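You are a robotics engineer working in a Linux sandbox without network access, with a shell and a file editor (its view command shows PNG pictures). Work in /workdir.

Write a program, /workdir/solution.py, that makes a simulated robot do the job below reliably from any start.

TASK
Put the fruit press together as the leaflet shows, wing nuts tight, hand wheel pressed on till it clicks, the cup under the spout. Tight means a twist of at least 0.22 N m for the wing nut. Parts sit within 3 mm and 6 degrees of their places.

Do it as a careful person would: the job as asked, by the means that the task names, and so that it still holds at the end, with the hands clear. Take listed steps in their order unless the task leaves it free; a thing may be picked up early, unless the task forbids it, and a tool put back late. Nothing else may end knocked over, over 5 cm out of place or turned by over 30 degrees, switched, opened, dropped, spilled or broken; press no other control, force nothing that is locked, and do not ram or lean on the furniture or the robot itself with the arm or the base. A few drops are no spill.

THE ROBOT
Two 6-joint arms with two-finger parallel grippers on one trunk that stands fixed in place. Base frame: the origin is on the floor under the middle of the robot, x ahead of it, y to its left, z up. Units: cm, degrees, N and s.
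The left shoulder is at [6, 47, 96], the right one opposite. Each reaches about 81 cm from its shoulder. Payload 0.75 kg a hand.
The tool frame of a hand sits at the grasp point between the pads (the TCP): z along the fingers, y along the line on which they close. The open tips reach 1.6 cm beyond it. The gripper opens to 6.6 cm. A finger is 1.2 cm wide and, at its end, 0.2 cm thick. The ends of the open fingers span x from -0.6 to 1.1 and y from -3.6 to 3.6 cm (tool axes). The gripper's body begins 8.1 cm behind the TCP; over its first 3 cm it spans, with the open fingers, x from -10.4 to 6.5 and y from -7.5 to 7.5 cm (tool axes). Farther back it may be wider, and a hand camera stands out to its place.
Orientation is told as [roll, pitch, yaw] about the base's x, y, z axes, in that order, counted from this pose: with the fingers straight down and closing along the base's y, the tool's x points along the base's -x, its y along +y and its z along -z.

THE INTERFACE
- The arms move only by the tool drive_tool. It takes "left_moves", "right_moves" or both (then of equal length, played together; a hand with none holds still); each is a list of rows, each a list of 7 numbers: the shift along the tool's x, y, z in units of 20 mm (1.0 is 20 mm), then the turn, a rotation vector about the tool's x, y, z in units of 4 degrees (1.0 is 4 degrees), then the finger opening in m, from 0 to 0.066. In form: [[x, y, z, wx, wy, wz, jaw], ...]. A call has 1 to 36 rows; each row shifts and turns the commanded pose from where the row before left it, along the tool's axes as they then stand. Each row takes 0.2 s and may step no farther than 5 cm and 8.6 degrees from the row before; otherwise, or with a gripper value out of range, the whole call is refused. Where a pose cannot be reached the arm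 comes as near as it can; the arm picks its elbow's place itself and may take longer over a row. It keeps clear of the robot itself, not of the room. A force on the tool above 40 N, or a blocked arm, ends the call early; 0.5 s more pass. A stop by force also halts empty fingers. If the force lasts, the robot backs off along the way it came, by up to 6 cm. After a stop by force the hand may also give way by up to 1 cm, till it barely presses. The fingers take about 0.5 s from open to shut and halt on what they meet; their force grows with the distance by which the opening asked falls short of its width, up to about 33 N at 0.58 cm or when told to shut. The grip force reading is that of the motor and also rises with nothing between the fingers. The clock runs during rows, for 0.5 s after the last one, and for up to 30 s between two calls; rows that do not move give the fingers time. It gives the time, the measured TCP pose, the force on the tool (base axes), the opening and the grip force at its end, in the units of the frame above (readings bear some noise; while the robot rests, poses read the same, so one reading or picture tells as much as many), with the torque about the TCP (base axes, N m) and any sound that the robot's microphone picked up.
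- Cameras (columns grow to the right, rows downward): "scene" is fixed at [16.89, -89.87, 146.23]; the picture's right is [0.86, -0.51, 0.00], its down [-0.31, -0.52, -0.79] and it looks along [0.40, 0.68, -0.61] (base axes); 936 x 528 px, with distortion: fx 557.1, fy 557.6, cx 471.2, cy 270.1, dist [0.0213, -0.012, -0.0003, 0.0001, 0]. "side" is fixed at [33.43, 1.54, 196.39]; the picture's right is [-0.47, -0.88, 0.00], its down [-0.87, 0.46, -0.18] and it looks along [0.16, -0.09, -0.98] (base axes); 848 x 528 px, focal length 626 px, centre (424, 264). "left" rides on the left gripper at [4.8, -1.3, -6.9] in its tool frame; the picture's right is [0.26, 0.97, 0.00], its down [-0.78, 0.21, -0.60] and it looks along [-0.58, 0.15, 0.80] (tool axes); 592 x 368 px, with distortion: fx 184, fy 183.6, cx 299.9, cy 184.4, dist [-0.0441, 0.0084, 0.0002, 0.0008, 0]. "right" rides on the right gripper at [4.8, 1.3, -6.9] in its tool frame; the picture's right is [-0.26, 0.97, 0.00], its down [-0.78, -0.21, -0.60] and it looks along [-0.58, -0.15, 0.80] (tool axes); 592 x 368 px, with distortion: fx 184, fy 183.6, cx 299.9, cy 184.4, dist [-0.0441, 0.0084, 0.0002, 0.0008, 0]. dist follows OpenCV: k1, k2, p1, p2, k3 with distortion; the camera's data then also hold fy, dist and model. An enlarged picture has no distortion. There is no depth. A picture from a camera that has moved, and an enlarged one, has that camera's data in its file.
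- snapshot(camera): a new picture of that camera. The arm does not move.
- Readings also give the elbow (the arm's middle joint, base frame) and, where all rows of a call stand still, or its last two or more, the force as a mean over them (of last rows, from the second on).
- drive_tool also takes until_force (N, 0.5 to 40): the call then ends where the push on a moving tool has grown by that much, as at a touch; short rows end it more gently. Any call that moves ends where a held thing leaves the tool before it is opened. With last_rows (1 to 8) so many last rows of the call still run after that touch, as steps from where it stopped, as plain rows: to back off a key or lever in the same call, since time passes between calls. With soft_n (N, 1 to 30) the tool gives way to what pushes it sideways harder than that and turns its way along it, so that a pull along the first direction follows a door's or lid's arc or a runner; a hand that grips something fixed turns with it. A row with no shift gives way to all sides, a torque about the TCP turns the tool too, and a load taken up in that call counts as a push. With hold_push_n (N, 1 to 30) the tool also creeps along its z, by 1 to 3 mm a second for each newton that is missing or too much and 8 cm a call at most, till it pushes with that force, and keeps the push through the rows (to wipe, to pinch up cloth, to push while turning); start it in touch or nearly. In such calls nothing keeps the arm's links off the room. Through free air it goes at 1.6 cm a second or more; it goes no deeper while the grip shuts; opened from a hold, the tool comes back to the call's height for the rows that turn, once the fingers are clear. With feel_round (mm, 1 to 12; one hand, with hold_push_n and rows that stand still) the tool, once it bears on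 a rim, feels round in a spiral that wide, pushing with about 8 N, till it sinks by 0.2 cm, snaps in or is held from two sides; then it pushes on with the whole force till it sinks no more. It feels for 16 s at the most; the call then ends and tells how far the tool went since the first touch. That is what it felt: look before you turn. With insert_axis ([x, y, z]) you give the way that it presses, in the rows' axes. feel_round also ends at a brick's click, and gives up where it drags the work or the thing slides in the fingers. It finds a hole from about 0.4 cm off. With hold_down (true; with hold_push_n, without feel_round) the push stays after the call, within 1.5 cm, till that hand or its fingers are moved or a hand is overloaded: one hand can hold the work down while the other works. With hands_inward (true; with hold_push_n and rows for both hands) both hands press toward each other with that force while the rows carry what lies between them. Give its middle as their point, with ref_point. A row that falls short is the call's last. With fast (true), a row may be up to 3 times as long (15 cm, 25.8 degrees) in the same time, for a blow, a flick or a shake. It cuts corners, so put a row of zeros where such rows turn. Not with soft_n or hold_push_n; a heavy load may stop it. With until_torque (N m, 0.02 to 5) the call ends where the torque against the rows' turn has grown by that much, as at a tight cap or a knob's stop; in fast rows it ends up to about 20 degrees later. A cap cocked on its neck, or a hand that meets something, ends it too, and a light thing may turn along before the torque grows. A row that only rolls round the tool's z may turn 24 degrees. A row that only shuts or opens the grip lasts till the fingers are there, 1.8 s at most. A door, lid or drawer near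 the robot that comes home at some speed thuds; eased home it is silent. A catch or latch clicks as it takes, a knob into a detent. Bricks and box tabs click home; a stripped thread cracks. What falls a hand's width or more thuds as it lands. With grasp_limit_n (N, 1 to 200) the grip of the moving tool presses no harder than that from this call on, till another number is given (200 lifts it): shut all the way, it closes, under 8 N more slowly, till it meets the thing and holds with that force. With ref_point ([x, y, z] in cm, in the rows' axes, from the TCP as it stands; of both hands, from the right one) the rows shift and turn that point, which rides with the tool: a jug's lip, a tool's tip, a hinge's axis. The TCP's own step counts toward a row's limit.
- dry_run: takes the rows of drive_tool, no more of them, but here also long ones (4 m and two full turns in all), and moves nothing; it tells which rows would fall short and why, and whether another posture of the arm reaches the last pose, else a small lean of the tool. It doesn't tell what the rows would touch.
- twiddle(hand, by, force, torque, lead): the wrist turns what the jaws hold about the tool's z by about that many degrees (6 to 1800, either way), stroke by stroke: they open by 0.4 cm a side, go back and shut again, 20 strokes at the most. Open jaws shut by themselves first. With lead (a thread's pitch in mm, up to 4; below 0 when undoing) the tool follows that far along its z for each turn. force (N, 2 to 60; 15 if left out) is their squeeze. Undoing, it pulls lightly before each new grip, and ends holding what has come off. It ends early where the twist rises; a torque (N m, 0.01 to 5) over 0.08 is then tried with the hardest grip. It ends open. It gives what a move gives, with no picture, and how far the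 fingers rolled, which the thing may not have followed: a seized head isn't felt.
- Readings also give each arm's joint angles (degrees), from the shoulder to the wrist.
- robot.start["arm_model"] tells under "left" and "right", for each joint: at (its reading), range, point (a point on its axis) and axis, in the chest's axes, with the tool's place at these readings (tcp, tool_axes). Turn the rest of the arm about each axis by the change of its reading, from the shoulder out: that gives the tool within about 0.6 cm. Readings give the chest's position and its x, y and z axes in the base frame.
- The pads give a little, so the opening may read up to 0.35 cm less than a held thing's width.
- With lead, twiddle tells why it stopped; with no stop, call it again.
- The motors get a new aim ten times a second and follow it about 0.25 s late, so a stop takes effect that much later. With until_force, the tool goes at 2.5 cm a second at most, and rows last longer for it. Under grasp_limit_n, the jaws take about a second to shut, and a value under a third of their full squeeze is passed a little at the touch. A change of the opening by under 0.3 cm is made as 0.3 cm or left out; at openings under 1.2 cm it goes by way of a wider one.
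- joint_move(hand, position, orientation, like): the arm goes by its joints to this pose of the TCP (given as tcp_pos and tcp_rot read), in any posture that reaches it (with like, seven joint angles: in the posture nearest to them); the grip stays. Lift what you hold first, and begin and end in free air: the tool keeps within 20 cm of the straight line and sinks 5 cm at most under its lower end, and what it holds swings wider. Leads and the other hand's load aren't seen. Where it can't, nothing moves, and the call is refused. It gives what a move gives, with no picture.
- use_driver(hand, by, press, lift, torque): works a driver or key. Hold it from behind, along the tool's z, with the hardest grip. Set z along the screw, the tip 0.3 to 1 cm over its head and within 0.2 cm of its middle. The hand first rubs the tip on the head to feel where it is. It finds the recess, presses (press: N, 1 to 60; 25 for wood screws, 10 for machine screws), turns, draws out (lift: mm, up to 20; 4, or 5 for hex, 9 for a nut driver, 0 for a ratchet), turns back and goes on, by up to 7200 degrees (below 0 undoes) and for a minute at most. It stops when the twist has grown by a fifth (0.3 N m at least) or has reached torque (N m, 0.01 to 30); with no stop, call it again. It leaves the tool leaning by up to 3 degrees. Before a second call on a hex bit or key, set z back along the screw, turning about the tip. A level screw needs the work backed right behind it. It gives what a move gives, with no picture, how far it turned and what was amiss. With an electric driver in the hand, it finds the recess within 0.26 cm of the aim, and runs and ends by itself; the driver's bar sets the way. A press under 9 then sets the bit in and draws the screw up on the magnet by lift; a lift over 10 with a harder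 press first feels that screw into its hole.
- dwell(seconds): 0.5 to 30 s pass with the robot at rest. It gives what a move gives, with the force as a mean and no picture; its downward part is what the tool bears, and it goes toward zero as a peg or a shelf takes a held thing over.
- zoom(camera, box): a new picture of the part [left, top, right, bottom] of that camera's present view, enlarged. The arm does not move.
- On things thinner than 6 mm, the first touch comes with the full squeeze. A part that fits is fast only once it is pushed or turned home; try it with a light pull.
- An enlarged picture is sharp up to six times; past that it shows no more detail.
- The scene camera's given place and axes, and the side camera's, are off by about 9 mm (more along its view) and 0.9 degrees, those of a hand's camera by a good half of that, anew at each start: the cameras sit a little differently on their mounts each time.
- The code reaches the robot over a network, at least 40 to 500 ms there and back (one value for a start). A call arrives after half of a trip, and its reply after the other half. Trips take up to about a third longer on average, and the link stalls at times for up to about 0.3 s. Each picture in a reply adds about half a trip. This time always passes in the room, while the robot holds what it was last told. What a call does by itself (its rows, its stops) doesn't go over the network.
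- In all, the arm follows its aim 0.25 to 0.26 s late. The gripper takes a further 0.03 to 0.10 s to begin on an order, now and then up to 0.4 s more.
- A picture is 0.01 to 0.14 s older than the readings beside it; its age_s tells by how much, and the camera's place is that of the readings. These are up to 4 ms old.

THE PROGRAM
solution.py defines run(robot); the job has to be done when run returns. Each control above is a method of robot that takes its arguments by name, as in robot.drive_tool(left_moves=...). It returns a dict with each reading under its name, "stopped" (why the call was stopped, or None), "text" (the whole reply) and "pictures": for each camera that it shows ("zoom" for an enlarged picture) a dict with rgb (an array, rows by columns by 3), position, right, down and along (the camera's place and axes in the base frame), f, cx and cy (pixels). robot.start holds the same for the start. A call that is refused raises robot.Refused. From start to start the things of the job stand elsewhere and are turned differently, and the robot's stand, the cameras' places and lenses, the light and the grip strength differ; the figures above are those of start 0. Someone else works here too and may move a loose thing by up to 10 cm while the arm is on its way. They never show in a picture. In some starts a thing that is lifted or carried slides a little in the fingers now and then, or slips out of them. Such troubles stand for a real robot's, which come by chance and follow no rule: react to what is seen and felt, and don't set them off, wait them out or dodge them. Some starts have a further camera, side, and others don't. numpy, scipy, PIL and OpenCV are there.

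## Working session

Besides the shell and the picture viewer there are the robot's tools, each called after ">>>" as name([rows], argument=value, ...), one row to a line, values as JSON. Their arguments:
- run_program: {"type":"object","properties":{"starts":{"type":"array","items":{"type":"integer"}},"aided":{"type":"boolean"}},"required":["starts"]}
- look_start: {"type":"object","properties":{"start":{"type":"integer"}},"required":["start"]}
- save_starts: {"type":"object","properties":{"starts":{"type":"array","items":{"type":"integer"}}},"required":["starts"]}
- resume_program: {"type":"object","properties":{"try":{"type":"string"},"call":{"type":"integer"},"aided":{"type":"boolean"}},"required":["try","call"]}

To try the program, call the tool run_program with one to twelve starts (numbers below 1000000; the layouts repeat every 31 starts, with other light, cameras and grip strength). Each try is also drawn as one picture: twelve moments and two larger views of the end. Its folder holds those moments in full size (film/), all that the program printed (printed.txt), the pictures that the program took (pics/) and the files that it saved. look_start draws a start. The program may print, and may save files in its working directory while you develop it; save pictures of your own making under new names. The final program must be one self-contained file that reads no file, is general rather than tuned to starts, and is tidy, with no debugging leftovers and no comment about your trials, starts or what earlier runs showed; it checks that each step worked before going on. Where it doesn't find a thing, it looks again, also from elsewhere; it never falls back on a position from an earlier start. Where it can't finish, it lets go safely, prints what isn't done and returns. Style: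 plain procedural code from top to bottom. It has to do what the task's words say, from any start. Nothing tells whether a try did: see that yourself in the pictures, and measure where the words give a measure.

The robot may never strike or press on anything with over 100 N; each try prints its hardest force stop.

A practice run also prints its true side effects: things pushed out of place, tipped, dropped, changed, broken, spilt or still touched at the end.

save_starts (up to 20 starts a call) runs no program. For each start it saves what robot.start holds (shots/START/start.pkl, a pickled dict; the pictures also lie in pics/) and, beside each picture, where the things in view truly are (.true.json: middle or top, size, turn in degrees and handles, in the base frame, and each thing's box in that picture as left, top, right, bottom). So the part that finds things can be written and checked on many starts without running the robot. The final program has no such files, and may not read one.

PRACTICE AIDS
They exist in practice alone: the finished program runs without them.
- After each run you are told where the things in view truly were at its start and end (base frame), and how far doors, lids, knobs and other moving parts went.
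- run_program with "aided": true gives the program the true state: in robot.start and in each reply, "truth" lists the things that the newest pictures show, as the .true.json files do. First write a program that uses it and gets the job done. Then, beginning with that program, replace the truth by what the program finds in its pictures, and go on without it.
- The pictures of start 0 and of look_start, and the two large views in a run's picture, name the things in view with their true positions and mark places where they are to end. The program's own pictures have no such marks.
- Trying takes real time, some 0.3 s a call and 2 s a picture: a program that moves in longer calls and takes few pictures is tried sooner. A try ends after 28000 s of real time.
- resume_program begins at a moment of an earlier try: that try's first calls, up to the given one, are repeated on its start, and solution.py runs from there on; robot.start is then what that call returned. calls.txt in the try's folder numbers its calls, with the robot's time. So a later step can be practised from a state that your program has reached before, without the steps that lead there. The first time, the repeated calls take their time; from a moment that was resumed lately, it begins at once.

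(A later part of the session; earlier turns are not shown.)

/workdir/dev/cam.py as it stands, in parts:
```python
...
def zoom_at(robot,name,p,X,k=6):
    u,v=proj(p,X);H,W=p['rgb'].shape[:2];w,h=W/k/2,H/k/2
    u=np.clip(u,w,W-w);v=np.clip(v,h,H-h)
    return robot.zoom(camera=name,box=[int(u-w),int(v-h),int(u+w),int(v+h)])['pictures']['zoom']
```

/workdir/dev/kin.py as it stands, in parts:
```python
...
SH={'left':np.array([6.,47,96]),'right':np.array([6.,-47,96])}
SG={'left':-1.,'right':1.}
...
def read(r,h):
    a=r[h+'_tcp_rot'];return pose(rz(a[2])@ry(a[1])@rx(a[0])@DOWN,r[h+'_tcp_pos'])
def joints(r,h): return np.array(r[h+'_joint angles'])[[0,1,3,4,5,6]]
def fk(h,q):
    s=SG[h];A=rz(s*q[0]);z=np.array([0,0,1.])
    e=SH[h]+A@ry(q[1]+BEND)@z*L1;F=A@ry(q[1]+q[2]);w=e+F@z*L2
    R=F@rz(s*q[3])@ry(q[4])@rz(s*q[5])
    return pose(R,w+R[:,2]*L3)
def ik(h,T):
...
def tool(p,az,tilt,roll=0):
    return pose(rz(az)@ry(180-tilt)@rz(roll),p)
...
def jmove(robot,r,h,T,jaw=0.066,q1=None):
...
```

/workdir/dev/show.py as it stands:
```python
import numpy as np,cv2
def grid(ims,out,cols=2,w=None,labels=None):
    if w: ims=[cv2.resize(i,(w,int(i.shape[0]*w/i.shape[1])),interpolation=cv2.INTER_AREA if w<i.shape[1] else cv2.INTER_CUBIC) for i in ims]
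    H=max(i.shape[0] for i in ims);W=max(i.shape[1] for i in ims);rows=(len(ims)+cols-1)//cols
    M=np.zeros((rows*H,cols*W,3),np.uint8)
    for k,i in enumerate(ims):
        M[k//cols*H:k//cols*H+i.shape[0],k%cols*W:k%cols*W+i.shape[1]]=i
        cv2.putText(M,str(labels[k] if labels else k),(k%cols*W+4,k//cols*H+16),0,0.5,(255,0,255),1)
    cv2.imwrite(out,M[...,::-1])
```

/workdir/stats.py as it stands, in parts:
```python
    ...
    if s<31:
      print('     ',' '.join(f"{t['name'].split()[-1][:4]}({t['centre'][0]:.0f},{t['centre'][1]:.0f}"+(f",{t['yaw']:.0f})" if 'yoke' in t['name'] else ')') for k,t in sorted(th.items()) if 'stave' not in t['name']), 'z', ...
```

View /tmp/b.png

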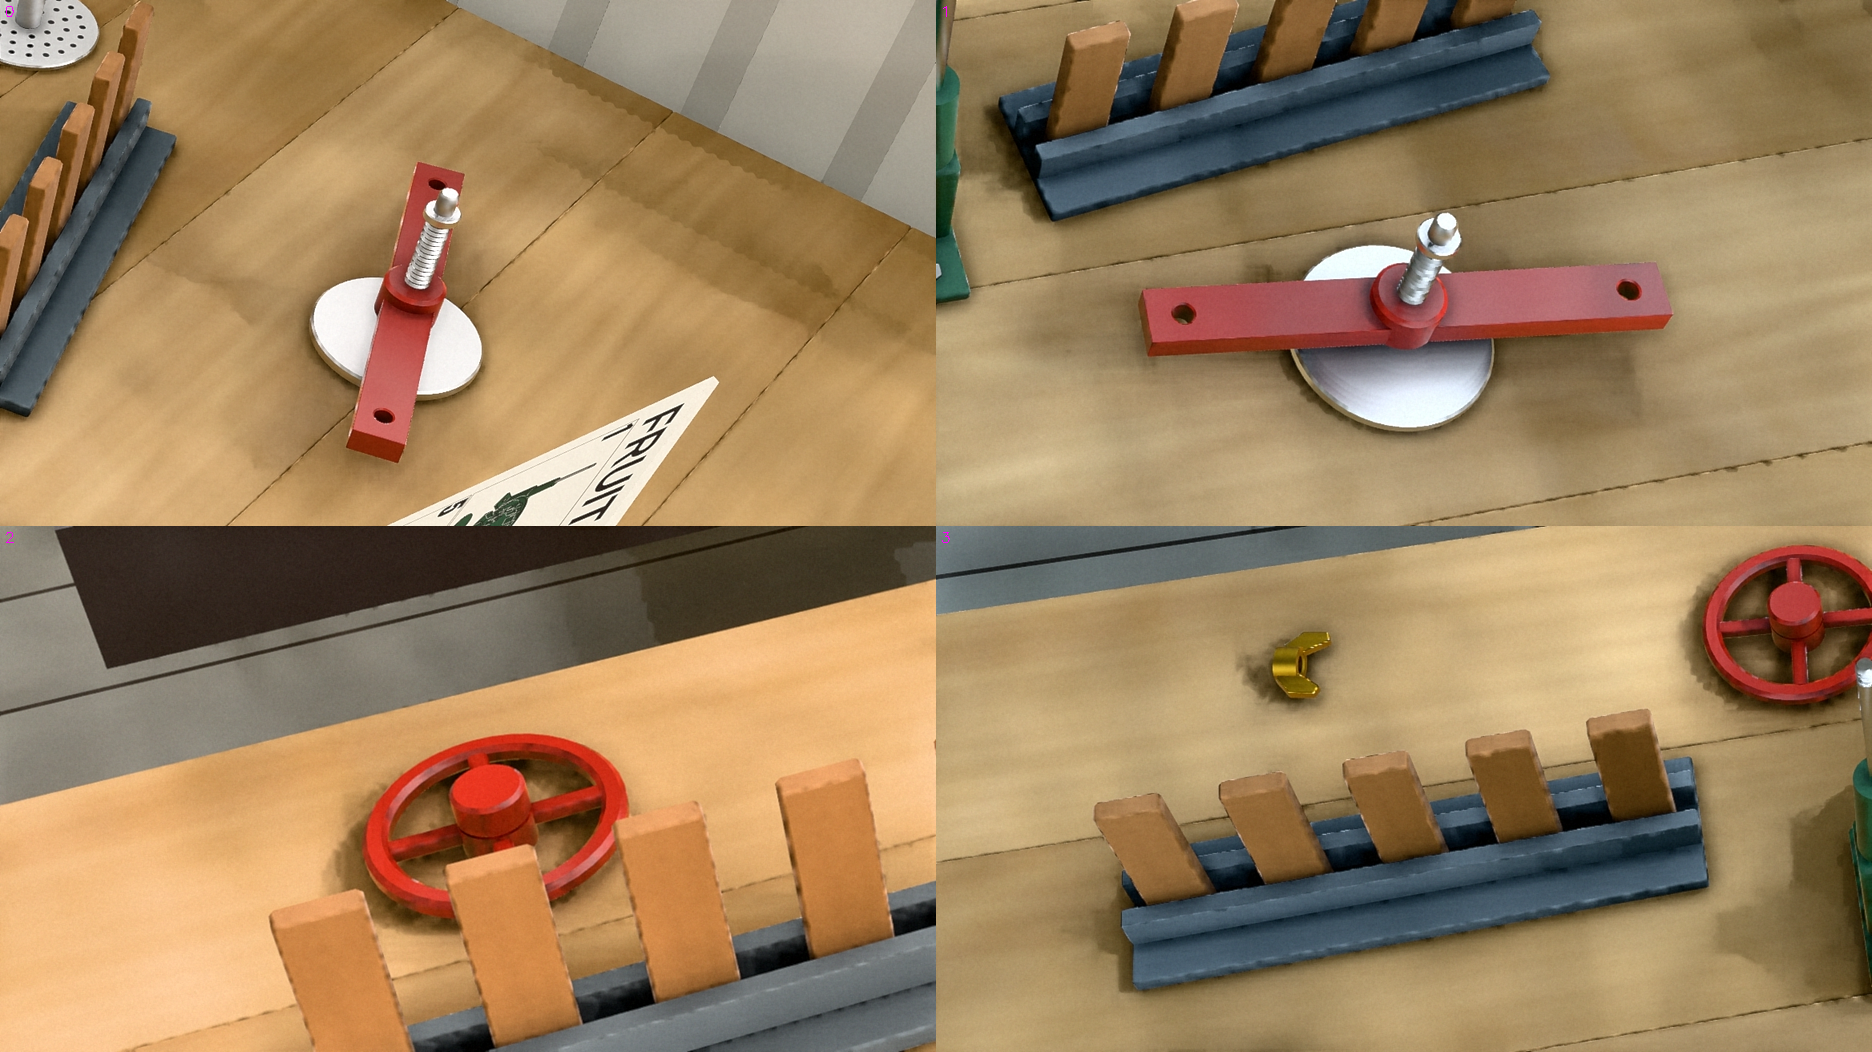

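```bash
mkdir -p /workdir/dev/src; cd /workdir/dev; cat > src/a_math.py <<'EOF'
from types import SimpleNamespace as Record

import cv2
import numpy as np
from scipy.spatial.transform import Rotation

cv2.setNumThreads(1)

# ---------------------------------------------------------------- poses (cm, degrees)

X, Y, Z = np.eye(3)


def rot(vector):
    return cv2.Rodrigues(np.radians(np.asarray(vector, float)))[0]


def rotvec(R):
    return np.degrees(Rotation.from_matrix(R).as_rotvec())


def pose(R=np.eye(3), p=(0, 0, 0)):
    T = np.eye(4)
    T[:3, :3] = R
    T[:3, 3] = p
    return T


def at(x=0.0, y=0.0, z=0.0, yaw=0.0):
    return pose(rot(Z * yaw), (x, y, z))


def inverse(T):
    return pose(T[:3, :3].T, -T[:3, :3].T @ T[:3, 3])


def apply(T, points):
    return np.asarray(points) @ T[:3, :3].T + T[:3, 3]


def shifted(T, shift):
    return pose(T[:3, :3], T[:3, 3] + shift)


def nudged(T, step):
    """T shifted by step[:3] and turned about its own origin by step[3:], both in world axes."""
    return pose(rot(step[3:]) @ T[:3, :3], T[:3, 3] + step[:3])


def gap(A, B):
    """The step that nudges pose A onto pose B."""
    return np.r_[B[:3, 3] - A[:3, 3], rotvec(B[:3, :3] @ A[:3, :3].T)]


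def norm(v):
    return np.sqrt(np.sum(np.square(v), axis=-1))


def unit(v):
    return v / np.maximum(norm(v), 1e-9)[..., None]


def heading(v):
    return np.degrees(np.arctan2(v[1], v[0]))


def wrap(angle, period=360.0):
    return (angle + period / 2) % period - period / 2


def lean(T):
    return np.degrees(np.arccos(np.clip(T[2, 2], -1, 1)))
EOF
cat > src/b_solids.py <<'EOF'


# ---------------------------------------------------------------- solid models

EDGE_STEP = 0.2


def samples(length):
    return max(2, int(round(length / EDGE_STEP)))


def prism(outline, z0, z1, place=np.eye(4), edges=True):
    """A convex, counter-clockwise outline drawn out along z."""
    corners = np.asarray(outline, float)
    low = apply(place, np.c_[corners, np.full(len(corners), z0)])
    high = apply(place, np.c_[corners, np.full(len(corners), z1)])
    up = place[:3, 2]
    sides = unit(np.cross(np.roll(low, -1, 0) - low, up))
    normals = np.vstack([up, -up, sides])
    offsets = np.sum(normals * np.vstack([high[0], low[0], low]), 1)
    planes = np.resize(np.c_[normals, offsets], (8, 4))
    points, tangents = [], []
    for a, b in zip(np.vstack([low, high, low]), np.vstack([np.roll(low, -1, 0), np.roll(high, -1, 0), high])):
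        n = samples(norm(b - a)) if edges else 0
        points.append(a + np.outer((np.arange(n) + 0.5) / max(n, 1), b - a))
        tangents.append(np.tile(unit(b - a), (n, 1)))
    return Record(planes=planes, corners=np.vstack([low, high]), points=np.vstack(points),
                  tangents=np.vstack(tangents))


def box(x0, x1, y0, y1, z0, z1, place=np.eye(4), edges=True):
    return prism([(x0, y0), (x1, y0), (x1, y1), (x0, y1)], z0, z1, place, edges)


def circle(r, z, x=0.0, y=0.0):
    """A round edge that takes up no room."""
    a = np.linspace(0, 2 * np.pi, samples(2 * np.pi * r), endpoint=False)
    return Record(points=np.c_[x + r * np.cos(a), y + r * np.sin(a), np.full(len(a), z)],
                  tangents=np.c_[-np.sin(a), np.cos(a), 0 * a])


def drum(r, z0, z1, x=0.0, y=0.0, bore=0.0, r_top=None):
    """An upright cylinder, cone or tube."""
    r_top = r_top or r
    rims = [circle(r, z0, x, y), circle(r_top, z1, x, y)]
    if bore:
        rims += [circle(bore, z0, x, y), circle(bore, z1, x, y)]
    return Record(drum=[x, y, z0, z1, r, r_top, bore], points=np.vstack([c.points for c in rims]),
                  tangents=np.vstack([c.tangents for c in rims]))


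def model(*solids):
    prisms = [s for s in solids if hasattr(s, 'planes')]
    m = Record(planes=np.array([s.planes for s in prisms]).reshape(-1, 8, 4),
               middles=np.array([s.corners.mean(0) for s in prisms]).reshape(-1, 3),
               radii=np.array([norm(s.corners - s.corners.mean(0)).max() for s in prisms]),
               drums=np.array([s.drum for s in solids if hasattr(s, 'drum')]).reshape(-1, 7),
               points=np.vstack([s.points for s in solids]), tangents=np.vstack([s.tangents for s in solids]))
    extent = np.vstack([m.points] + [s.corners for s in prisms])
    m.low, m.high = extent.min(0), extent.max(0)
    m.middle = (m.low + m.high) / 2
    m.radius = norm(extent - m.middle).max()
    return m


def distance(m, points):
    """Signed distance from points (in the model's frame) to the model."""
    d = np.full(len(points), np.inf)
    if len(m.planes):
        flat = m.planes.reshape(-1, 4)
        d = (flat[:, :3] @ points.T - flat[:, 3:]).reshape(len(m.planes), 8, -1).max(1).min(0)
    if len(m.drums):
        x, y, z0, z1, r0, r1, bore = m.drums.T[:, :, None]
        r = np.hypot(points[:, 0] - x, points[:, 1] - y)
        side = np.maximum(r - np.maximum(r0, r1), np.where(bore > 0, bore - r, -np.inf))
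        end = np.maximum(z0 - points[:, 2], points[:, 2] - z1)
        both = np.hypot(np.maximum(side, 0), np.maximum(end, 0)) + np.minimum(np.maximum(side, end), 0)
        d = np.minimum(d, both.min(0))
    return d


def blocks(m, eye, points):
    """Which lines of sight from eye to points (in the model's frame) the model cuts."""
    length = norm(points - eye)
    rays = (points - eye) / length[:, None]
    hidden = np.zeros(len(points), bool)
    if len(m.planes):
        to = m.middles - eye
        i, j = np.nonzero(np.sum(to ** 2, 1) - (rays @ to.T) ** 2 < m.radii ** 2)
        slope = np.einsum('nkc,nc->nk', m.planes[j, :, :3], rays[i])
        t = (m.planes[:, :, 3] - m.planes[:, :, :3] @ eye)[j] / np.where(np.abs(slope) < 1e-9, 1e-9, slope)
        enter = np.maximum(np.where(slope <= -1e-9, t, -np.inf).max(1), 0)
        leave = np.minimum(np.where(slope > -1e-9, t, np.inf).min(1), length[i])
        hidden[i[leave - enter > 0.04]] = True
    if len(m.drums):
        x, y, z0, z1, r0, r1, bore = m.drums.T[:, :, None]
        flat = rays[:, 0] ** 2 + rays[:, 1] ** 2 + 1e-12
        nearest = ((x - eye[0]) * rays[:, 0] + (y - eye[1]) * rays[:, 1]) / flat
        miss = (x - eye[0]) ** 2 + (y - eye[1]) ** 2 - nearest ** 2 * flat
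        rise = np.where(np.abs(rays[:, 2]) < 1e-9, 1e-9, rays[:, 2])
        t0, t1 = (z0 - eye[2]) / rise, (z1 - eye[2]) / rise
        enter, leave = np.maximum(np.minimum(t0, t1), 0), np.minimum(np.maximum(t0, t1), length)
        inside = []
        for r in (np.minimum(r0, r1) - 0.01, bore):
            half = np.sqrt(np.maximum(r ** 2 - miss, 0) / flat)
            inside.append(np.maximum(np.minimum(leave, nearest + half) - np.maximum(enter, nearest - half), 0))
        hidden |= (inside[0] - inside[1] > 0.04).any(0)
    return hidden


def outline(m, eye):
    """Points and tangents of the model's edges, with the flanks of its drums as seen from eye."""
    points, tangents = [m.points], [m.tangents]
    for x, y, z0, z1, r0, r1, _ in m.drums:
        away = np.hypot(eye[0] - x, eye[1] - y)
        if away > r0 * 1.05 and z1 - z0 > 0.45:
            n = samples(z1 - z0)
            for side in (1, -1):
                a = np.arctan2(eye[1] - y, eye[0] - x) + side * np.arccos(r0 / away)
                foot = np.array([x + r0 * np.cos(a), y + r0 * np.sin(a), z0])
                top = np.array([x + r1 * np.cos(a), y + r1 * np.sin(a), z1])
                points.append(foot + np.outer((np.arange(n) + 0.5) / n, top - foot))
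                tangents.append(np.tile(unit(top - foot), (n, 1)))
    return np.vstack(points), np.vstack(tangents)
EOF
cat > vis0.py <<'EOF'
# first version of the fitter, with free dimensions (measurement tool)
exec(open('/workdir/dev/src/a_math.py').read()+open('/workdir/dev/src/b_solids.py').read(),globals())
def features(rgb):
    f=np.log(rgb.astype(np.float32)+16)
    return cv2.GaussianBlur(cv2.transform(f,np.array([[1/3,1/3,1/3],[1.5,-1.5,0],[0,1,-1]],np.float32)),(0,0),0.8)
def campose(p):
    R=np.array([p['right'],p['down'],p['along']]).T;U,_,V=np.linalg.svd(R);return pose(U@V,p['position'])
def mkview(p,cam): return Record(rgb=p['rgb'],img=features(p['rgb']),f=np.array([p['f'],p.get('fy',p['f'])]),c=np.array([p['cx'],p['cy']]),dist=p.get('dist'),cam=cam)
def node(T,sig,model=None,name=''): return Record(T=T.copy(),T0=T.copy(),sig=np.array(sig,float),model=model,name=name)
PIX=0.5
def project(v,P,T=None):
    q=apply(inverse(v.cam.T if T is None else T),P);z=np.maximum(q[...,2:],0.3);xy=q[...,:2]/z
    if v.dist is not None:
        k1,k2,p1,p2,k3=v.dist;x,y=xy[...,0],xy[...,1];r2=np.minimum(x*x+y*y,9);g=1+k1*r2+k2*r2*r2
        xy=np.stack([x*g+2*p1*x*y+p2*(r2+2*x*x),y*g+p1*(r2+2*y*y)+2*p2*x*y],-1)
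    return xy*v.f+v.c-PIX
def visible(v,b,bodies,margin=3):
    eye=v.cam.T[:3,3];P,D=outline(b.model,apply(inverse(b.T),eye));W=apply(b.T,P);uv=project(v,W);H,Wd=v.img.shape[:2]
    k=np.nonzero((uv>margin).all(1)&(uv<[Wd-margin,H-margin]).all(1)&((W-eye)@v.cam.T[:3,2]>0.5))[0]
    for o in bodies:
        if len(k):
            I=inverse(o.T);k=k[~blocks(o.model,apply(I,eye),apply(I,W[k]))]
    t=project(v,W[k]+D[k]@b.T[:3,:3].T*0.01)-uv[k];t=unit(t)
    return k,W[k],uv[k],np.c_[-t[:,1],t[:,0]]
def find_edges(v,uv,n,reach):
    step=max(1.0,reach/10);m=int(np.ceil(reach/step))+2;s=np.arange(-m,m+1)*step;t=np.c_[n[:,1],-n[:,0]]
    prof=0
    for a in (-1.5,0,1.5):
        g=((uv+a*t)[:,None]+s[None,:,None]*n[:,None]).astype(np.float32)
        prof=prof+cv2.remap(v.img,g[...,0],g[...,1],cv2.INTER_LINEAR,borderMode=cv2.BORDER_REPLICATE)/3
    g=norm(prof[:,2:]-prof[:,:-2]);c=g[:,1:-1];peak=(c>=g[:,:-2])&(c>g[:,2:])&(c>0.05)
    sc=np.where(peak,np.sqrt(c)*np.exp(-(s[2:-2]/reach)**2),0);j=sc.argmax(1);i=np.arange(len(uv))
    a,b,c=g[i,j],g[i,j+1],g[i,j+2];off=s[j+2]+step*0.5*(a-c)/np.minimum(a-2*b+c,-1e-6)
    return off,np.where(sc[i,j]>0,np.minimum(b/0.2,1),0)
def fitdims(obs,build,par,free,reaches,prior=0.3,verbose=True):
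    """obs: list of (view, bodies); body.name keys into build(par)."""
    import b_patch
    nodes=[]
    for v,bs in obs:
        for o in [v.cam]+bs:
            if not any(o is q for q in nodes): nodes.append(o)
    idx={id(o):6*i for i,o in enumerate(nodes)};n0=6*len(nodes);N=n0+len(free);p0=dict(par)
    for reach in reaches:
        M=build(par);Ms=[build({**par,k:par[k]+1e-5}) for k in free]
        for o in nodes:
            if o.name: o.model=M[o.name]
        H=np.zeros((N,N));g=np.zeros(N);res=[]
        for v,bs in obs:
            for b in bs:
                k,W,uv,n=visible(v,b,bs)
                if len(k)<5: continue
                depth=np.median(norm(W-v.cam.T[:3,3]));px=v.f[0]/depth;r=max(2.0,reach*px)
                off,w=find_edges(v,uv,n,r);w=w/(1+(off/max(0.8,r/3))**2)**2/4
                G=np.stack([np.sum((project(v,W+e*1e-3)-uv)*n,1)/1e-3 for e in np.eye(3)],1)
                J=np.zeros((len(k),12+len(free)));J[:,:3]=G;J[:,3:6]=np.cross(W-b.T[:3,3],G)*np.pi/180;J[:,6:9]=-G;J[:,9:12]=-np.cross(W-v.cam.T[:3,3],G)*np.pi/180
                eye=apply(inverse(b.T),v.cam.T[:3,3])
                for i,m in enumerate(Ms):
                    P=outline(m[b.name],eye)[0]
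                    if len(P)==len(outline(b.model,eye)[0]): J[:,12+i]=np.sum((apply(b.T,P[k])-W)*G,1)/1e-5
                ii=np.r_[idx[id(b)]+np.arange(6),idx[id(v.cam)]+np.arange(6),n0+np.arange(len(free))].astype(int)
                H[np.ix_(ii,ii)]+=J.T@(J*w[:,None]);g[ii]+=J.T@(w*off);res.append(np.abs(off[w>0])/px)
        for o in nodes:
            i=idx[id(o)]+np.arange(6);H[i,i]+=1/o.sig**2;g[i]+=gap(o.T,o.T0)/o.sig**2
        for i,k in enumerate(free): H[n0+i,n0+i]+=1/prior**2;g[n0+i]+=(p0[k]-par[k])/prior**2
        d=np.linalg.solve(H,g)
        for o in nodes: o.T=nudged(o.T,d[idx[id(o)]:][:6])
        for i,k in enumerate(free): par[k]+=d[n0+i]
    M=build(par)
    for o in nodes:
        if o.name: o.model=M[o.name]
    sd=np.sqrt(np.diag(np.linalg.inv(H)))[n0:]
    if verbose: print('median res mm %.2f'%(10*np.median(np.concatenate(res))),' '.join(f'{k}={par[k]:.2f}'+('?' if s>0.03 else '') for k,s in zip(free,sd)))
def draw(v,bs,scale=1):
    im=v.rgb.copy() if scale==1 else cv2.resize(v.rgb,None,fx=scale,fy=scale,interpolation=cv2.INTER_CUBIC)
    for b in bs:
        k,W,uv,n=visible(v,b,bs)
        for u in (uv+0.5)*scale-0.5: cv2.circle(im,(int(u[0]*16),int(u[1]*16)),12,(255,0,255),-1,cv2.LINE_AA,4)
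    return im
EOF
touch b_patch.py
cat > models0.py <<'EOF'
from vis0 import *
PAR=dict(tr=8.4,tb=8.0,tz0=5.0,fz=5.5,tz1=6.8,wz=7.0,wi0=4.55,wi1=4.85,wo0=6.05,wo1=6.35,wl=0.85,d0=5.1,d1=6.1,dw0=0.22,dw1=0.5,dz=7.0,
 py=9.8,pr=0.4,pz=20.2,cz=11.8,cr0=1.25,cr1=1.05,lz=6.6,lx=1.3,ly=1.3,fx=4.0,fy=1.5,fh=0.6,padx=-12.2,padr=3.3,padz=0.2,sw=0.8,spx=-11.2,spy=1.35,spi=1.05,spz=6.8,bx=2.8,bz=0.9,
 yl=11.4,yw=1.2,yz0=3.0,yz1=4.3,yr=1.6,yb0=2.6,yb1=4.9,plr=4.5,plz=0.5,sr=0.6,coz0=8.9,coz1=9.4,cor=0.9,pinr=0.5,pinz=10.6,yh=0.5,
 ho=6.65,hi=4.8,hz=1.5,str=4.45,stz=0.25,kr=0.8,kz=3.0,slr=0.97,slb=0.47,slz=6.0,cur=2.6,cub=2.35,cuz=3.8,
 wr=4.4,wb=3.6,w0=0.8,w1=1.7,whr=1.25,whz=3.2,wsw=0.3,ws0=0.9,ws1=1.5,
 sx=1.4,sy=0.5,sz=9.0,rl=13.0,rw=3.2,rz=0.8,rr0=0.65,rr1=1.45,rrz=2.8,
 nr=0.8,nb=0.4,nz=1.05,nt=0.2,n1x=0.75,n1z=0.05,n2x=1.75,n2z=0.8,n3x=1.9,n3z=2.0,n4x=1.5,n4z=2.15,n5x=0.75,n5z=1.0)
def build(p):
    p=Record(**p);S=[drum(p.tr,p.tz0,p.fz-0.01),drum(p.tr,p.fz-0.01,p.tz1,bore=p.tb)]
    S[0].points=S[0].points[:len(S[0].points)//2];S[0].tangents=S[0].tangents[:len(S[0].points)]
    n=len(circle(p.tr,0).points);S[1].points=S[1].points[n:];S[1].tangents=S[1].tangents[n:]
    for k in range(10):
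        T=at(yaw=18+36*k)
        S+=[box(p.wi0,p.wi1,-p.wl,p.wl,p.fz,p.wz,T),box(p.wo0,p.wo1,-p.wl,p.wl,p.fz,p.wz,T),prism([(p.d0,-p.dw0),(p.d1,-p.dw1),(p.d1,p.dw1),(p.d0,p.dw0)],p.fz,p.dz,at(yaw=36*k))]
    for s in (1,-1):
        y=s*p.py
        S+=[drum(p.pr,p.cz,p.pz,0,y),drum(p.cr0,p.lz,p.cz,0,y,r_top=p.cr1),box(-p.lx,p.lx,y-p.ly,y+p.ly,p.fh,p.lz),box(-p.fx,p.fx,y-p.fy,y+p.fy,0,p.fh),
            box(p.spx,-8.2,*sorted((s*p.spi,s*p.spy)),p.tz0,p.spz),circle(0.45,p.bz,p.bx,y),circle(0.45,p.bz,-p.bx,y)]
    S+=[drum(p.padr,0,p.padz,p.padx),box(p.padx+3.2,0,-p.sw,p.sw,0,p.padz),box(p.spx,-8.2,-p.spi,p.spi,p.tz0,p.fz)]
    M=dict(base=model(*S))
    M['yoke']=model(box(-p.yl,p.yl,-p.yw,p.yw,p.yz0,p.yz1),drum(p.yr,p.yb0,p.yb1),drum(p.plr,0,p.plz),drum(p.sr,p.plz,p.coz0),drum(p.cor,p.coz0,p.coz1),drum(p.pinr,p.coz1,p.pinz),circle(p.yh,p.yz1,p.py),circle(p.yh,p.yz1,-p.py))
    M['hoop']=model(drum(p.ho,0,p.hz,bore=p.hi))
    M['disc']=model(drum(p.str,0,p.stz),drum(p.kr,p.stz,p.kz))
    M['sleeve']=model(drum(p.slr,0,p.slz,bore=p.slb))
    M['cup']=model(drum(p.cur,0,p.cuz,bore=p.cub))
    M['wheel']=model(drum(p.wr,p.w0,p.w1,bore=p.wb),drum(p.whr,0,p.whz),*[box(1.2,3.7,-p.wsw,p.wsw,p.ws0,p.ws1,at(yaw=90*k)) for k in range(4)])
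    M['stave']=model(box(-p.sx,p.sx,-p.sy,p.sy,0,p.sz))
    M['rack']=model(box(-p.rl,p.rl,-p.rw,p.rw,0,p.rz),box(-p.rl,p.rl,p.rr0,p.rr1,p.rz,p.rrz),box(-p.rl,p.rl,-p.rr1,-p.rr0,p.rz,p.rrz))
    wing=[(p.n1x,p.n1z),(p.n2x,p.n2z),(p.n3x,p.n3z),(p.n4x,p.n4z),(p.n5x,p.n5z)]
    M['nut']=model(drum(p.nr,0,p.nz,bore=p.nb),*[prism(wing,-p.nt,p.nt,pose(rot(Z*a)@rot(X*90))) for a in (0,180)])
    return M
def edgemaps(v,blur):
    gx=cv2.Sobel(v.img,cv2.CV_32F,1,0)/4;gy=cv2.Sobel(v.img,cv2.CV_32F,0,1)/4
    a,b,c=(gx*gx).sum(2),(gx*gy).sum(2),(gy*gy).sum(2);mag=np.sqrt(a+c);ang=0.5*np.arctan2(2*b,a-c)
    out=[]
    for k in range(8):
        e=(np.minimum(mag/0.25,1)*np.cos(ang-k*np.pi/8)**8).astype(np.float32)
        out.append(cv2.GaussianBlur(cv2.dilate(e,np.ones((int(blur)*2+1,)*2,np.uint8)),(0,0),blur))
    return np.array(out)
def search(v,b,bs,cands,blur=2):
    k,W,uv,n=visible(v,b,bs);E=edgemaps(v,blur);s=slice(None,None,max(1,len(k)//300));L=apply(inverse(b.T),W[s]);H,Wd=v.img.shape[:2];sc=[]
    t=outline(b.model,apply(inverse(b.T),v.cam.T[:3,3]))[1][k][s]
    for T in cands:
        u=project(v,apply(T,L));d=project(v,apply(T,L+0.01*t))-u;o=np.round((np.arctan2(d[:,1],d[:,0])+np.pi/2)/(np.pi/8)).astype(int)%8
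        u=np.round(u).astype(int);sc.append(E[o,u[:,1].clip(0,H-1),u[:,0].clip(0,Wd-1)].mean())
    return np.array(sc)
EOF
cat > meas1.py <<'EOF'
from models0 import *
from show import *
import pickle
D={s:pickle.load(open(f'../runs/006_start{s}/fixed.pkl','rb')) for s in (0,2,7,18,19,24)}
M=build(PAR);allobs={}
for s,d in D.items():
    cams={c:node(campose(d['full'][c]),[1,1,1,1,1,1]) for c in d['full']}
    bs=[];tr=[.03,.03,.002,.01,.01,.3]
    for t in d['truth']:
        n=t['name'].split()[-1];bs.append(node(at(*t['centre'][:2],t['foot_top_z'][0],t['yaw']),tr,M[n],n))
    for k in('rackL','rackR'):
        yaw=[t['yaw'] for t in d['truth'] if 'stave' in t['name'] and (t['centre'][1]>d['B'][1])==(k=='rackL')][0]
        bs.append(node(at(*d['pts'][k][:2],74,yaw),[.2,.2,.002,.01,.01,.5],M['rack'],'rack'))
    for c,cam in cams.items():
        v=mkview(d['full'][c],cam);E=edgemaps(v,1)
        P=[visible(v,b,bs) for b in bs];uv=np.vstack([p[2] for p in P]);n=np.vstack([p[3] for p in P]);o=np.round(np.arctan2(n[:,1],n[:,0])/(np.pi/8)).astype(int)%8
        u=np.round(uv).astype(int);best=max(((E[o,(u[:,1]+j).clip(0,527),(u[:,0]+i).clip(0,E.shape[2]-1)].mean(),i,j) for i in range(-24,25) for j in range(-24,25)))
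        cam.T=nudged(cam.T,np.r_[0,0,0,cam.T[:3,:3]@np.degrees([best[2]/v.f[0],-best[1]/v.f[0],0])])
        fitdims([(v,bs)],lambda p:M,PAR,[],[1,1,.7,.7,.5,.5,.3,.3],verbose=False)
        print(s,c,best,gap(cam.T0,cam.T).round(2))
    v=mkview(d['full']['side'],cams['side'])
    for n,X_,yaws in(('base',d['B'],[0]),('wheel',d['W'],range(0,90,10))):
        b=node(at(*X_[:2],74),[1,1,.002,.01,.01,5 if n=='base' else 20],M[n],n);c=[at(X_[0]+i,X_[1]+j,74,a) for i in np.arange(-3,3,.3) for j in np.arange(-3,3,.3) for a in yaws]
        b.T=c[search(v,b,[b],c,1).argmax()];b.T0=b.T.copy();bs.append(b)
    allobs[s]=(cams,bs)
pickle.dump(allobs,open('/tmp/m1.pkl','wb'))
cams,bs=allobs[7];d=D[7]
grid([draw(mkview(d['z'][n,c],cams[c]),bs) for n,c in(('base0','scene'),('base0','side'),('yoke','scene'),('wheel','scene'))],'/tmp/b.png',2)
EOF
time python3 meas1.py
```

```text
0 scene (np.float32(0.7404572), -4, 6) [-0.13 -0.59 -0.11  0.48 -0.88  0.02]
0 side (np.float32(0.83420664), 0, -1) [-0.86 -0.56 -1.09  0.3  -0.48  0.06]
2 scene (np.float32(0.78453684), 0, 6) [-2.63  0.47  0.58 -0.26 -0.73 -0.2 ]
2 side (np.float32(0.8787775), 0, 3) [-0.14 -0.09 -0.18 -0.12 -0.4   0.12]
7 scene (np.float32(0.7523993), 0, 3) [-0.   -0.81  1.01  0.02 -0.69  0.69]
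7 side (np.float32(0.85094357), 5, 5) [-0.08  0.42 -0.84  0.46 -0.03  0.26]
18 scene (np.float32(0.79622334), 2, 0) [-0.06  0.28  0.73 -0.44 -0.18  0.23]
18 side (np.float32(0.86603296), -1, 2) [-0.39  0.01  0.07  0.07 -0.43  0.26]
19 scene (np.float32(0.8340048), 8, -1) [-0.95 -0.2  -0.4   0.19 -1.57  0.65]
19 side (np.float32(0.83705115), 1, 5) [-0.57 -0.25 -0.82  0.21 -0.78  0.43]
24 scene (np.float32(0.8462578), -13, 0) [-0.17  0.84  0.79  0.18 -0.92 -0.54]
24 side (np.float32(0.8003184), 0, 1) [-0.39  0.14  0.    0.05 -0.23 -0.34]
real	0m26.936s
user	0m27.841s
sys	0m0.584s
```

View /tmp/b.png

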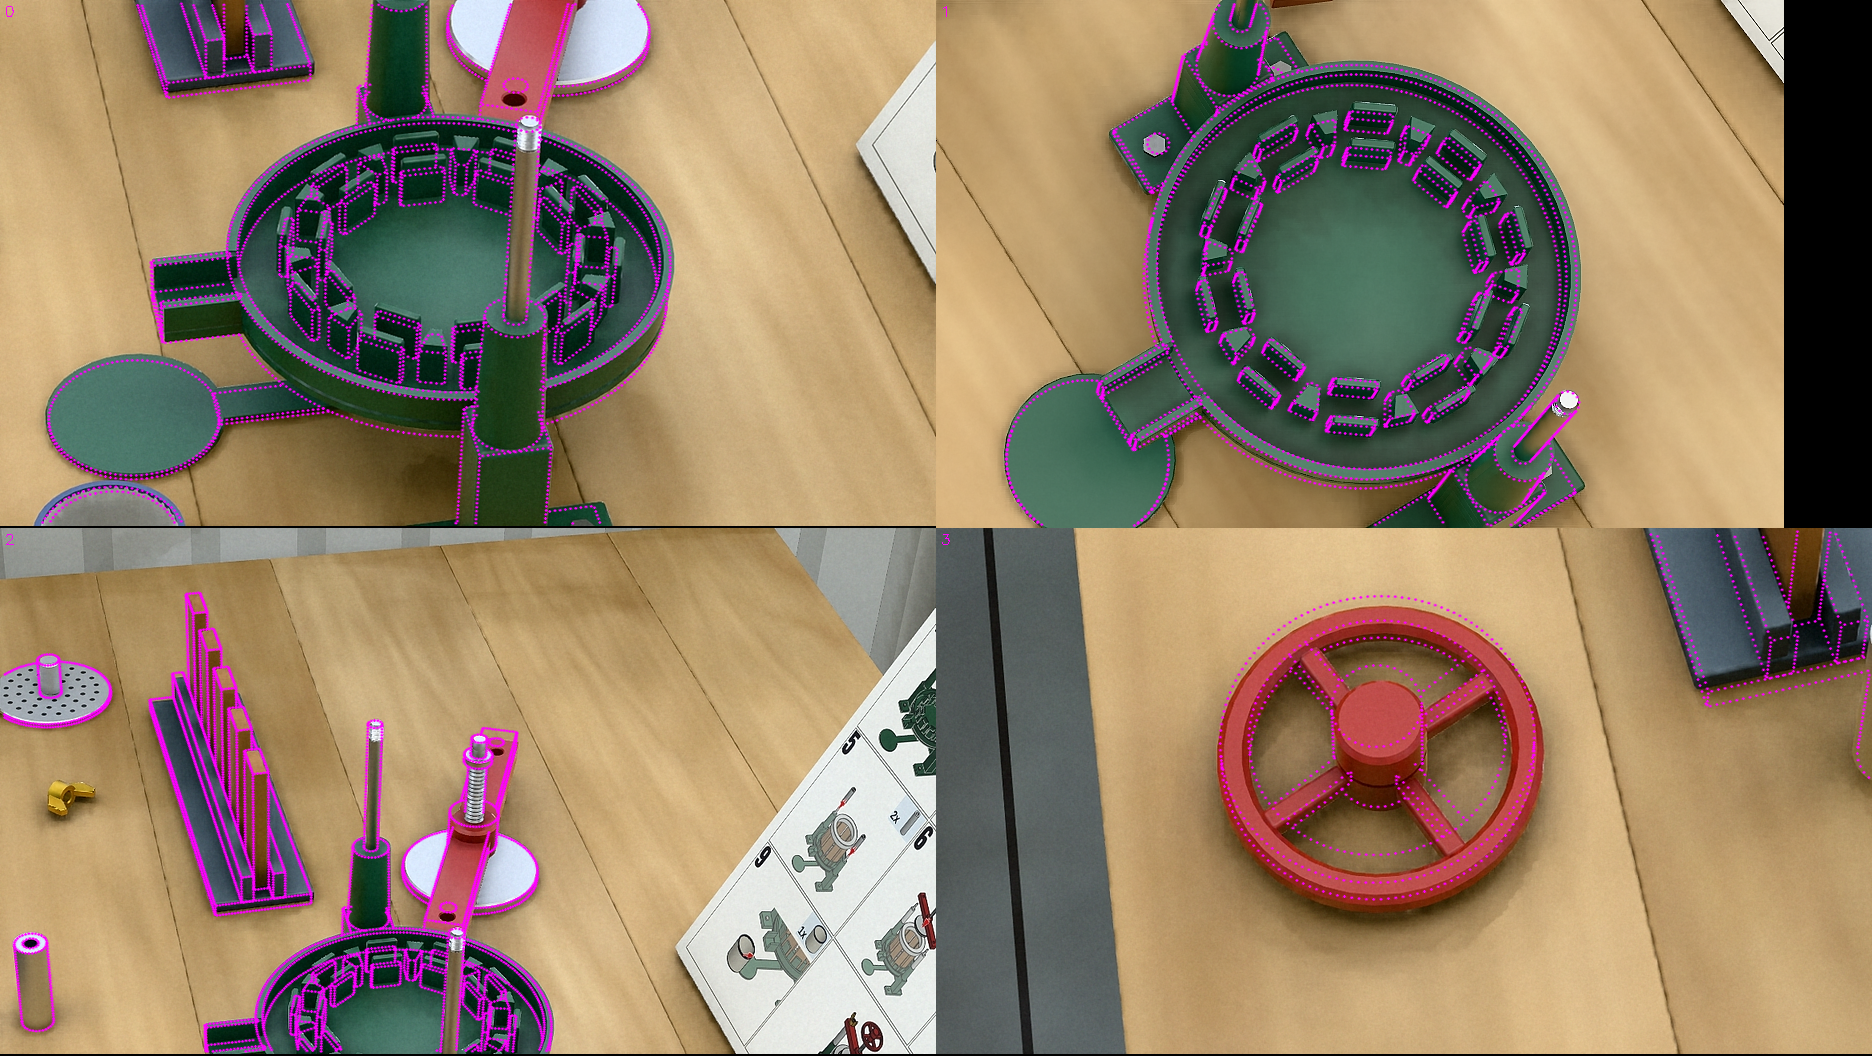

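```bash
cd /workdir/dev; python3 - <<'EOF'
s=open('vis0.py').read()
s=s.replace("""        for o in nodes:
            if o.name: o.model=M[o.name]
        H=""","""        uses={n:[i for i,m in enumerate(Ms) if m[n].points.shape==M[n].points.shape and np.abs(m[n].points-M[n].points).max()>0] for n in M}
        for o in nodes:
            if o.name: o.model=M[o.name]
        H=""")
s=s.replace("""                for i,m in enumerate(Ms):
                    P=outline(m[b.name],eye)[0]
                    if len(P)==len(outline(b.model,eye)[0]):""","""                nP=len(outline(b.model,eye)[0])
                for i in uses[b.name]:
                    P=outline(Ms[i][b.name],eye)[0]
                    if len(P)==nP:""")
s=s.replace("""    for o in bodies:
        if len(k):
""","""    for o in bodies:
        if len(k) and (o is b or np.any(norm(np.cross(apply(o.T,o.model.middle)-eye,unit(W[k]-eye)))<o.model.radius)):
""")
open('vis0.py','w').write(s)
EOF
cat > meas2.py <<'EOF'
from models0 import *
from show import *
import pickle
D={s:pickle.load(open(f'../runs/006_start{s}/fixed.pkl','rb')) for s in (0,2,7,18,19,24)}
allobs=pickle.load(open('/tmp/m1.pkl','rb'))
PAR.update(yz0=2.6,yz1=3.8,yb0=2.2,yb1=4.4,wz=7.3,dz=7.3,w0=0.5,w1=1.3,whz=2.8,ws0=0.6,ws1=1.2,rl=12.7,wi0=4.6,wi1=4.9,wo0=6.15,wo1=6.45,d0=5.2,d1=6.2,tr=8.5,tb=8.1)
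obs=[]
for s,(cams,bs) in allobs.items():
    for (n,c),p in D[s]['z'].items():
        if n[:3]!='nut' and n!='base3' and (s in (0,7,19,24)): obs.append((mkview(p,cams[c]),bs))
free=[k for k in PAR if k[0]!='n' and k not in('sz','hz','kz','slz','cuz','pinz')]
fitdims(obs,build,PAR,[],[.4,.3,.2,.15])
fitdims(obs,build,PAR,free,[.3,.3,.25,.2,.2,.15,.15,.1,.1,.08,.08])
pickle.dump((PAR,allobs),open('/tmp/m2.pkl','wb'))
cams,bs=allobs[7];d=D[7]
grid([draw(mkview(d['z'][n,c],cams[c]),bs) for n,c in(('base0','scene'),('base0','side'),('yoke','scene'),('wheel','scene'))],'/tmp/b.png',2)
for s,(cams,bs) in allobs.items(): print(s,[gap(at(0,0,74),b.T).round(2) for b in bs if b.name=='base'])
EOF
time python3 meas2.py
```

```text
median res mm 0.50 
median res mm 0.19 tr=8.48 tb=8.07 tz0=5.28 fz=5.53 tz1=6.79 wz=7.45 wi0=4.62 wi1=4.90? wo0=6.15? wo1=6.45? wl=0.85? d0=5.41 d1=6.28 dw0=0.22 dw1=0.50 dz=7.38 py=9.79 pr=0.40 pz=20.12 cz=11.79 cr0=1.29 cr1=1.09 lz=6.60 lx=1.29 ly=1.32 fx=4.29 fy=1.56 fh=0.60 padx=-12.19 padr=3.48 padz=0.23 sw=0.87 spx=-11.16 spy=1.48 spi=1.05? spz=6.66 bx=3.10 bz=0.96 yl=11.37 yw=1.29 yz0=2.21 yz1=3.54 yr=1.59 yb0=2.18 yb1=4.15 plr=4.47 plz=0.50? sr=0.63 coz0=8.92 coz1=9.30 cor=0.90 pinr=0.47 yh=0.46 ho=6.60 hi=4.76 str=4.41 stz=0.20 kr=0.79 slr=1.00 slb=0.44 cur=2.59 cub=2.47 wr=4.43 wb=3.69 w0=0.52 w1=1.20 whr=1.28 whz=2.72 wsw=0.33 ws0=0.95 ws1=1.08 sx=1.33 sy=0.45 rl=12.76 rw=3.38 rz=0.70 rr0=0.63 rr1=1.47 rrz=2.53
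0 [array([ 6.001e+01, -9.970e+00,  0.000e+00, -1.000e-02, -0.000e+00,
       -3.000e-02])]
2 [array([55.05, -5.05,  0.  ,  0.  ,  0.  ,  0.  ])]
7 [array([ 6.50e+01,  4.97e+00,  0.00e+00, -0.00e+00, -0.00e+00,  4.00e-02])]
18 [array([ 45.05, -10.  ,   0.  ,   0.  ,   0.  ,   0.  ])]
19 [array([ 6.5e+01, -1.0e-02, -0.0e+00, -1.0e-02, -0.0e+00,  1.0e-02])]
24 [array([ 4.999e+01,  1.000e-02,  0.000e+00, -1.000e-02, -0.000e+00,
        1.000e-02])]
real	2m2.155s
user	3m9.982s
sys	0m1.171s
```

View /tmp/b.png

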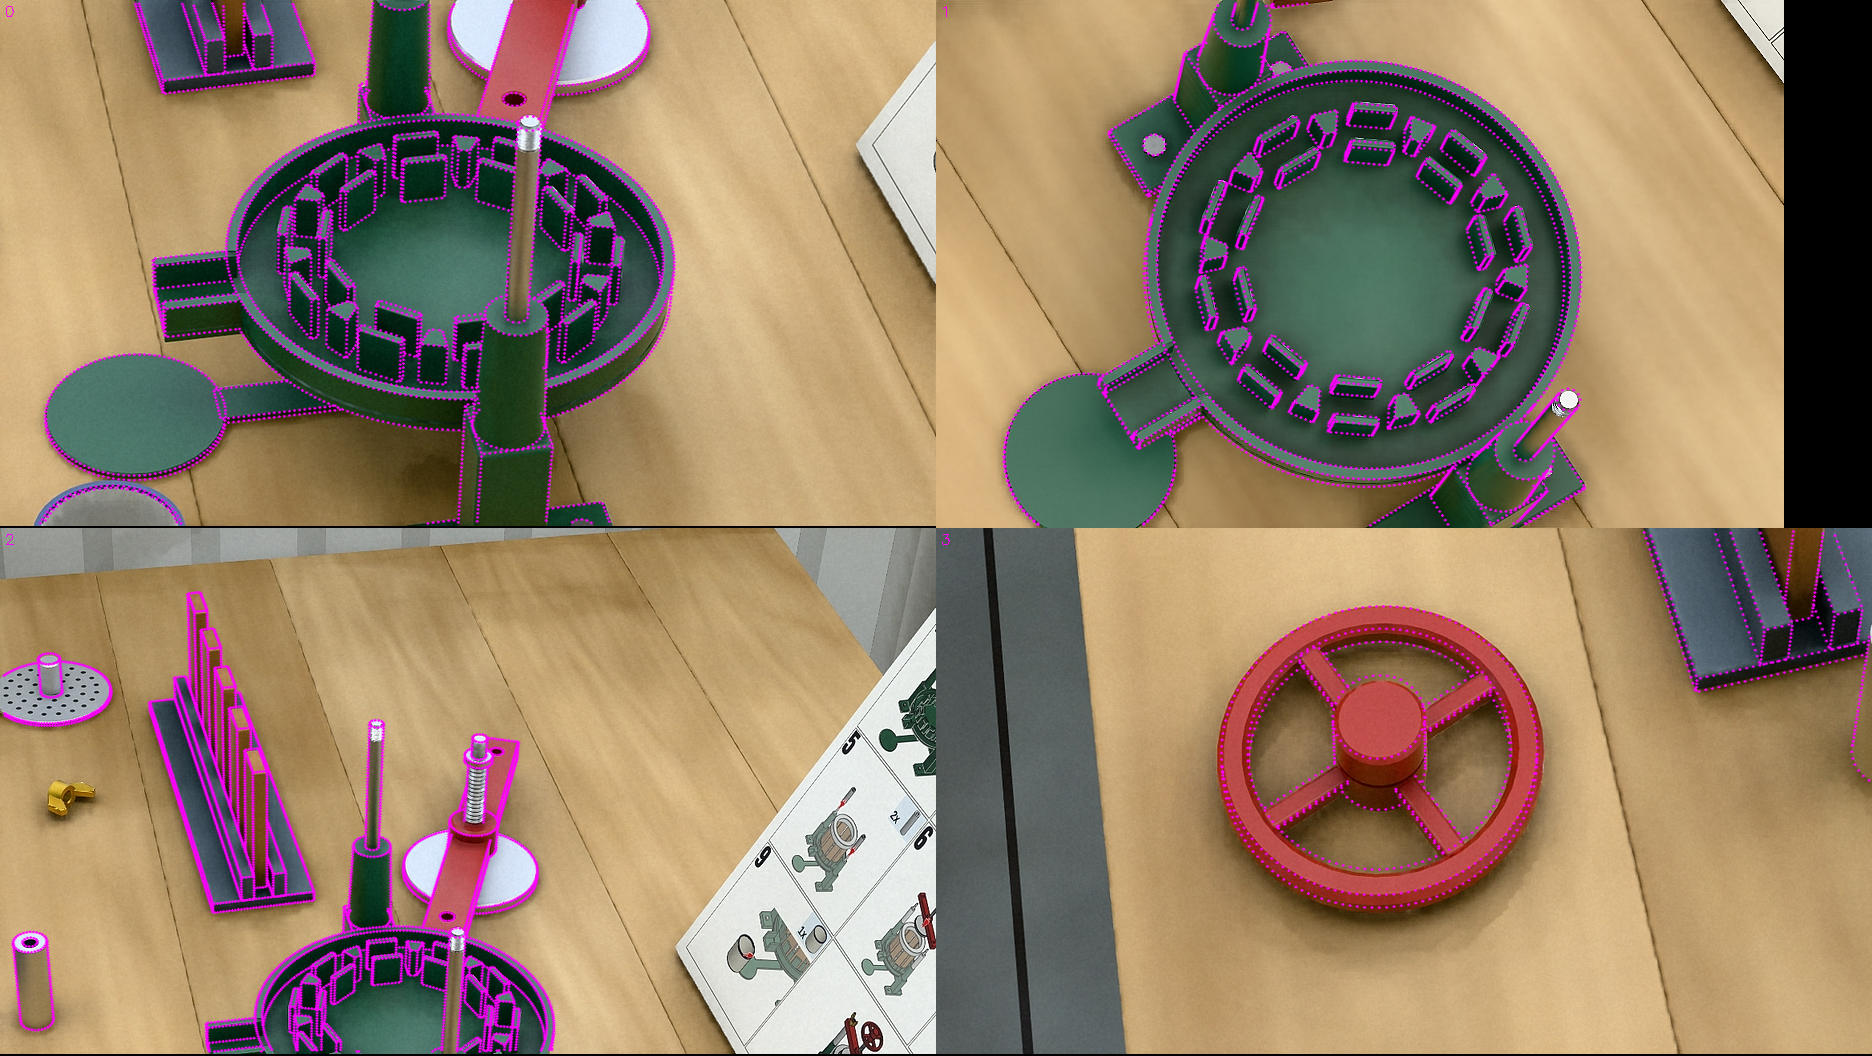

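```bash
cd /workdir; cat > solution.py <<'EOF'
import sys,pickle; sys.path.insert(0,'/workdir/dev')
from kin import *
from cam import *
import glob,os
PRESS={0:(60,-10),2:(55,-5),24:(50,0),18:(45,-10)}
BODY=np.array([[x,y,z] for x in(-11,0,7) for y in(-8,8) for z in(-8,-14)]+[[0,4,2],[0,-4,2],[0,0,-22],[0,0,-30]],float)
def safe(h,q,B):
    T=fk(h,q);P=BODY@T[:3,:3].T+T[:3,3]
    near=np.hypot(P[:,0]-B[0],(P[:,1]-B[1])*0.6)<14
    return (P[:,2]>np.where(near,98,90)).all() and P[:,0].max()<B[0]+12 and P[:,0].min()>14 and np.abs(P[:,1]).max()<60
def run(robot):
    s=int(os.getcwd().split('start')[-1])%31;B=np.array([*PRESS[s],81.]);rng=np.random.default_rng(s)
    r=robot.start;PARK={'right':np.array([0,-40,110,0,70,0.]),'left':np.array([10,-40,110,0,70,0.])}
    for h in PARK: r=jmove(robot,r,h,None,q1=PARK[h])
    P={c:robot.snapshot(camera=c)['pictures'][c] for c in ('scene','side')}
    out={'full':P,'B':B,'truth':robot.start['truth'],'obs':[]}
    for h in PARK:
        c0=np.array([4.8,-SG[h]*-1.3,-6.9]);al=np.array([-.58,-SG[h]*.15,.8]);n=0
        while n<16:
            p=B+rng.uniform([-30,-30,10],[5,30,30]);az=np.degrees(np.arctan2(*(p-SH[h])[1::-1]))+rng.uniform(-50,50)
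            T=tool(p,az,rng.uniform(0,95),rng.uniform(-180,180));c=T[:3,:3]@c0+p
            if (T[:3,:3]@al)@(B-c)/np.linalg.norm(B-c)<0.85 or np.linalg.norm(B-c)>38: continue
            q0=joints(r,h);Q=[q for q in ik(h,T) if q[2]>28 and -100<q[4]<120 and abs(q[4])>12 and np.abs(q[[3,5]]).max()<165 and abs(q[4])*np.sign(q0[4])==q[4]]
            if not Q or not all(safe(h,q0+(Q[0]-q0)*t,B) for t in np.linspace(.1,1,20)): continue
            r=jmove(robot,r,h,None,q1=Q[0]);r=robot.dwell(seconds=0.5);n+=1
            ph=robot.snapshot(camera=h)['pictures'][h];z=zoom_at(robot,h,ph,B,2)
            print(h,Q[0].round(),(joints(r,h)-Q[0]).round(1),r['stopped'])
            o=dict(h=h,r={k:v for k,v in r.items() if k not in('truth','pictures')},p=ph,z=z,qc=Q[0])
            if n%4==0:
                T=read(r,h);o['g']={c:zoom_at(robot,c,P[c],T[:3,3]-8*T[:3,2],2.5) for c in P}
            out['obs'].append(o)
        r=jmove(robot,r,h,None,q1=PARK[h])
    pickle.dump(out,open('hand.pkl','wb'))
EOF
```

```text
(no output)
```

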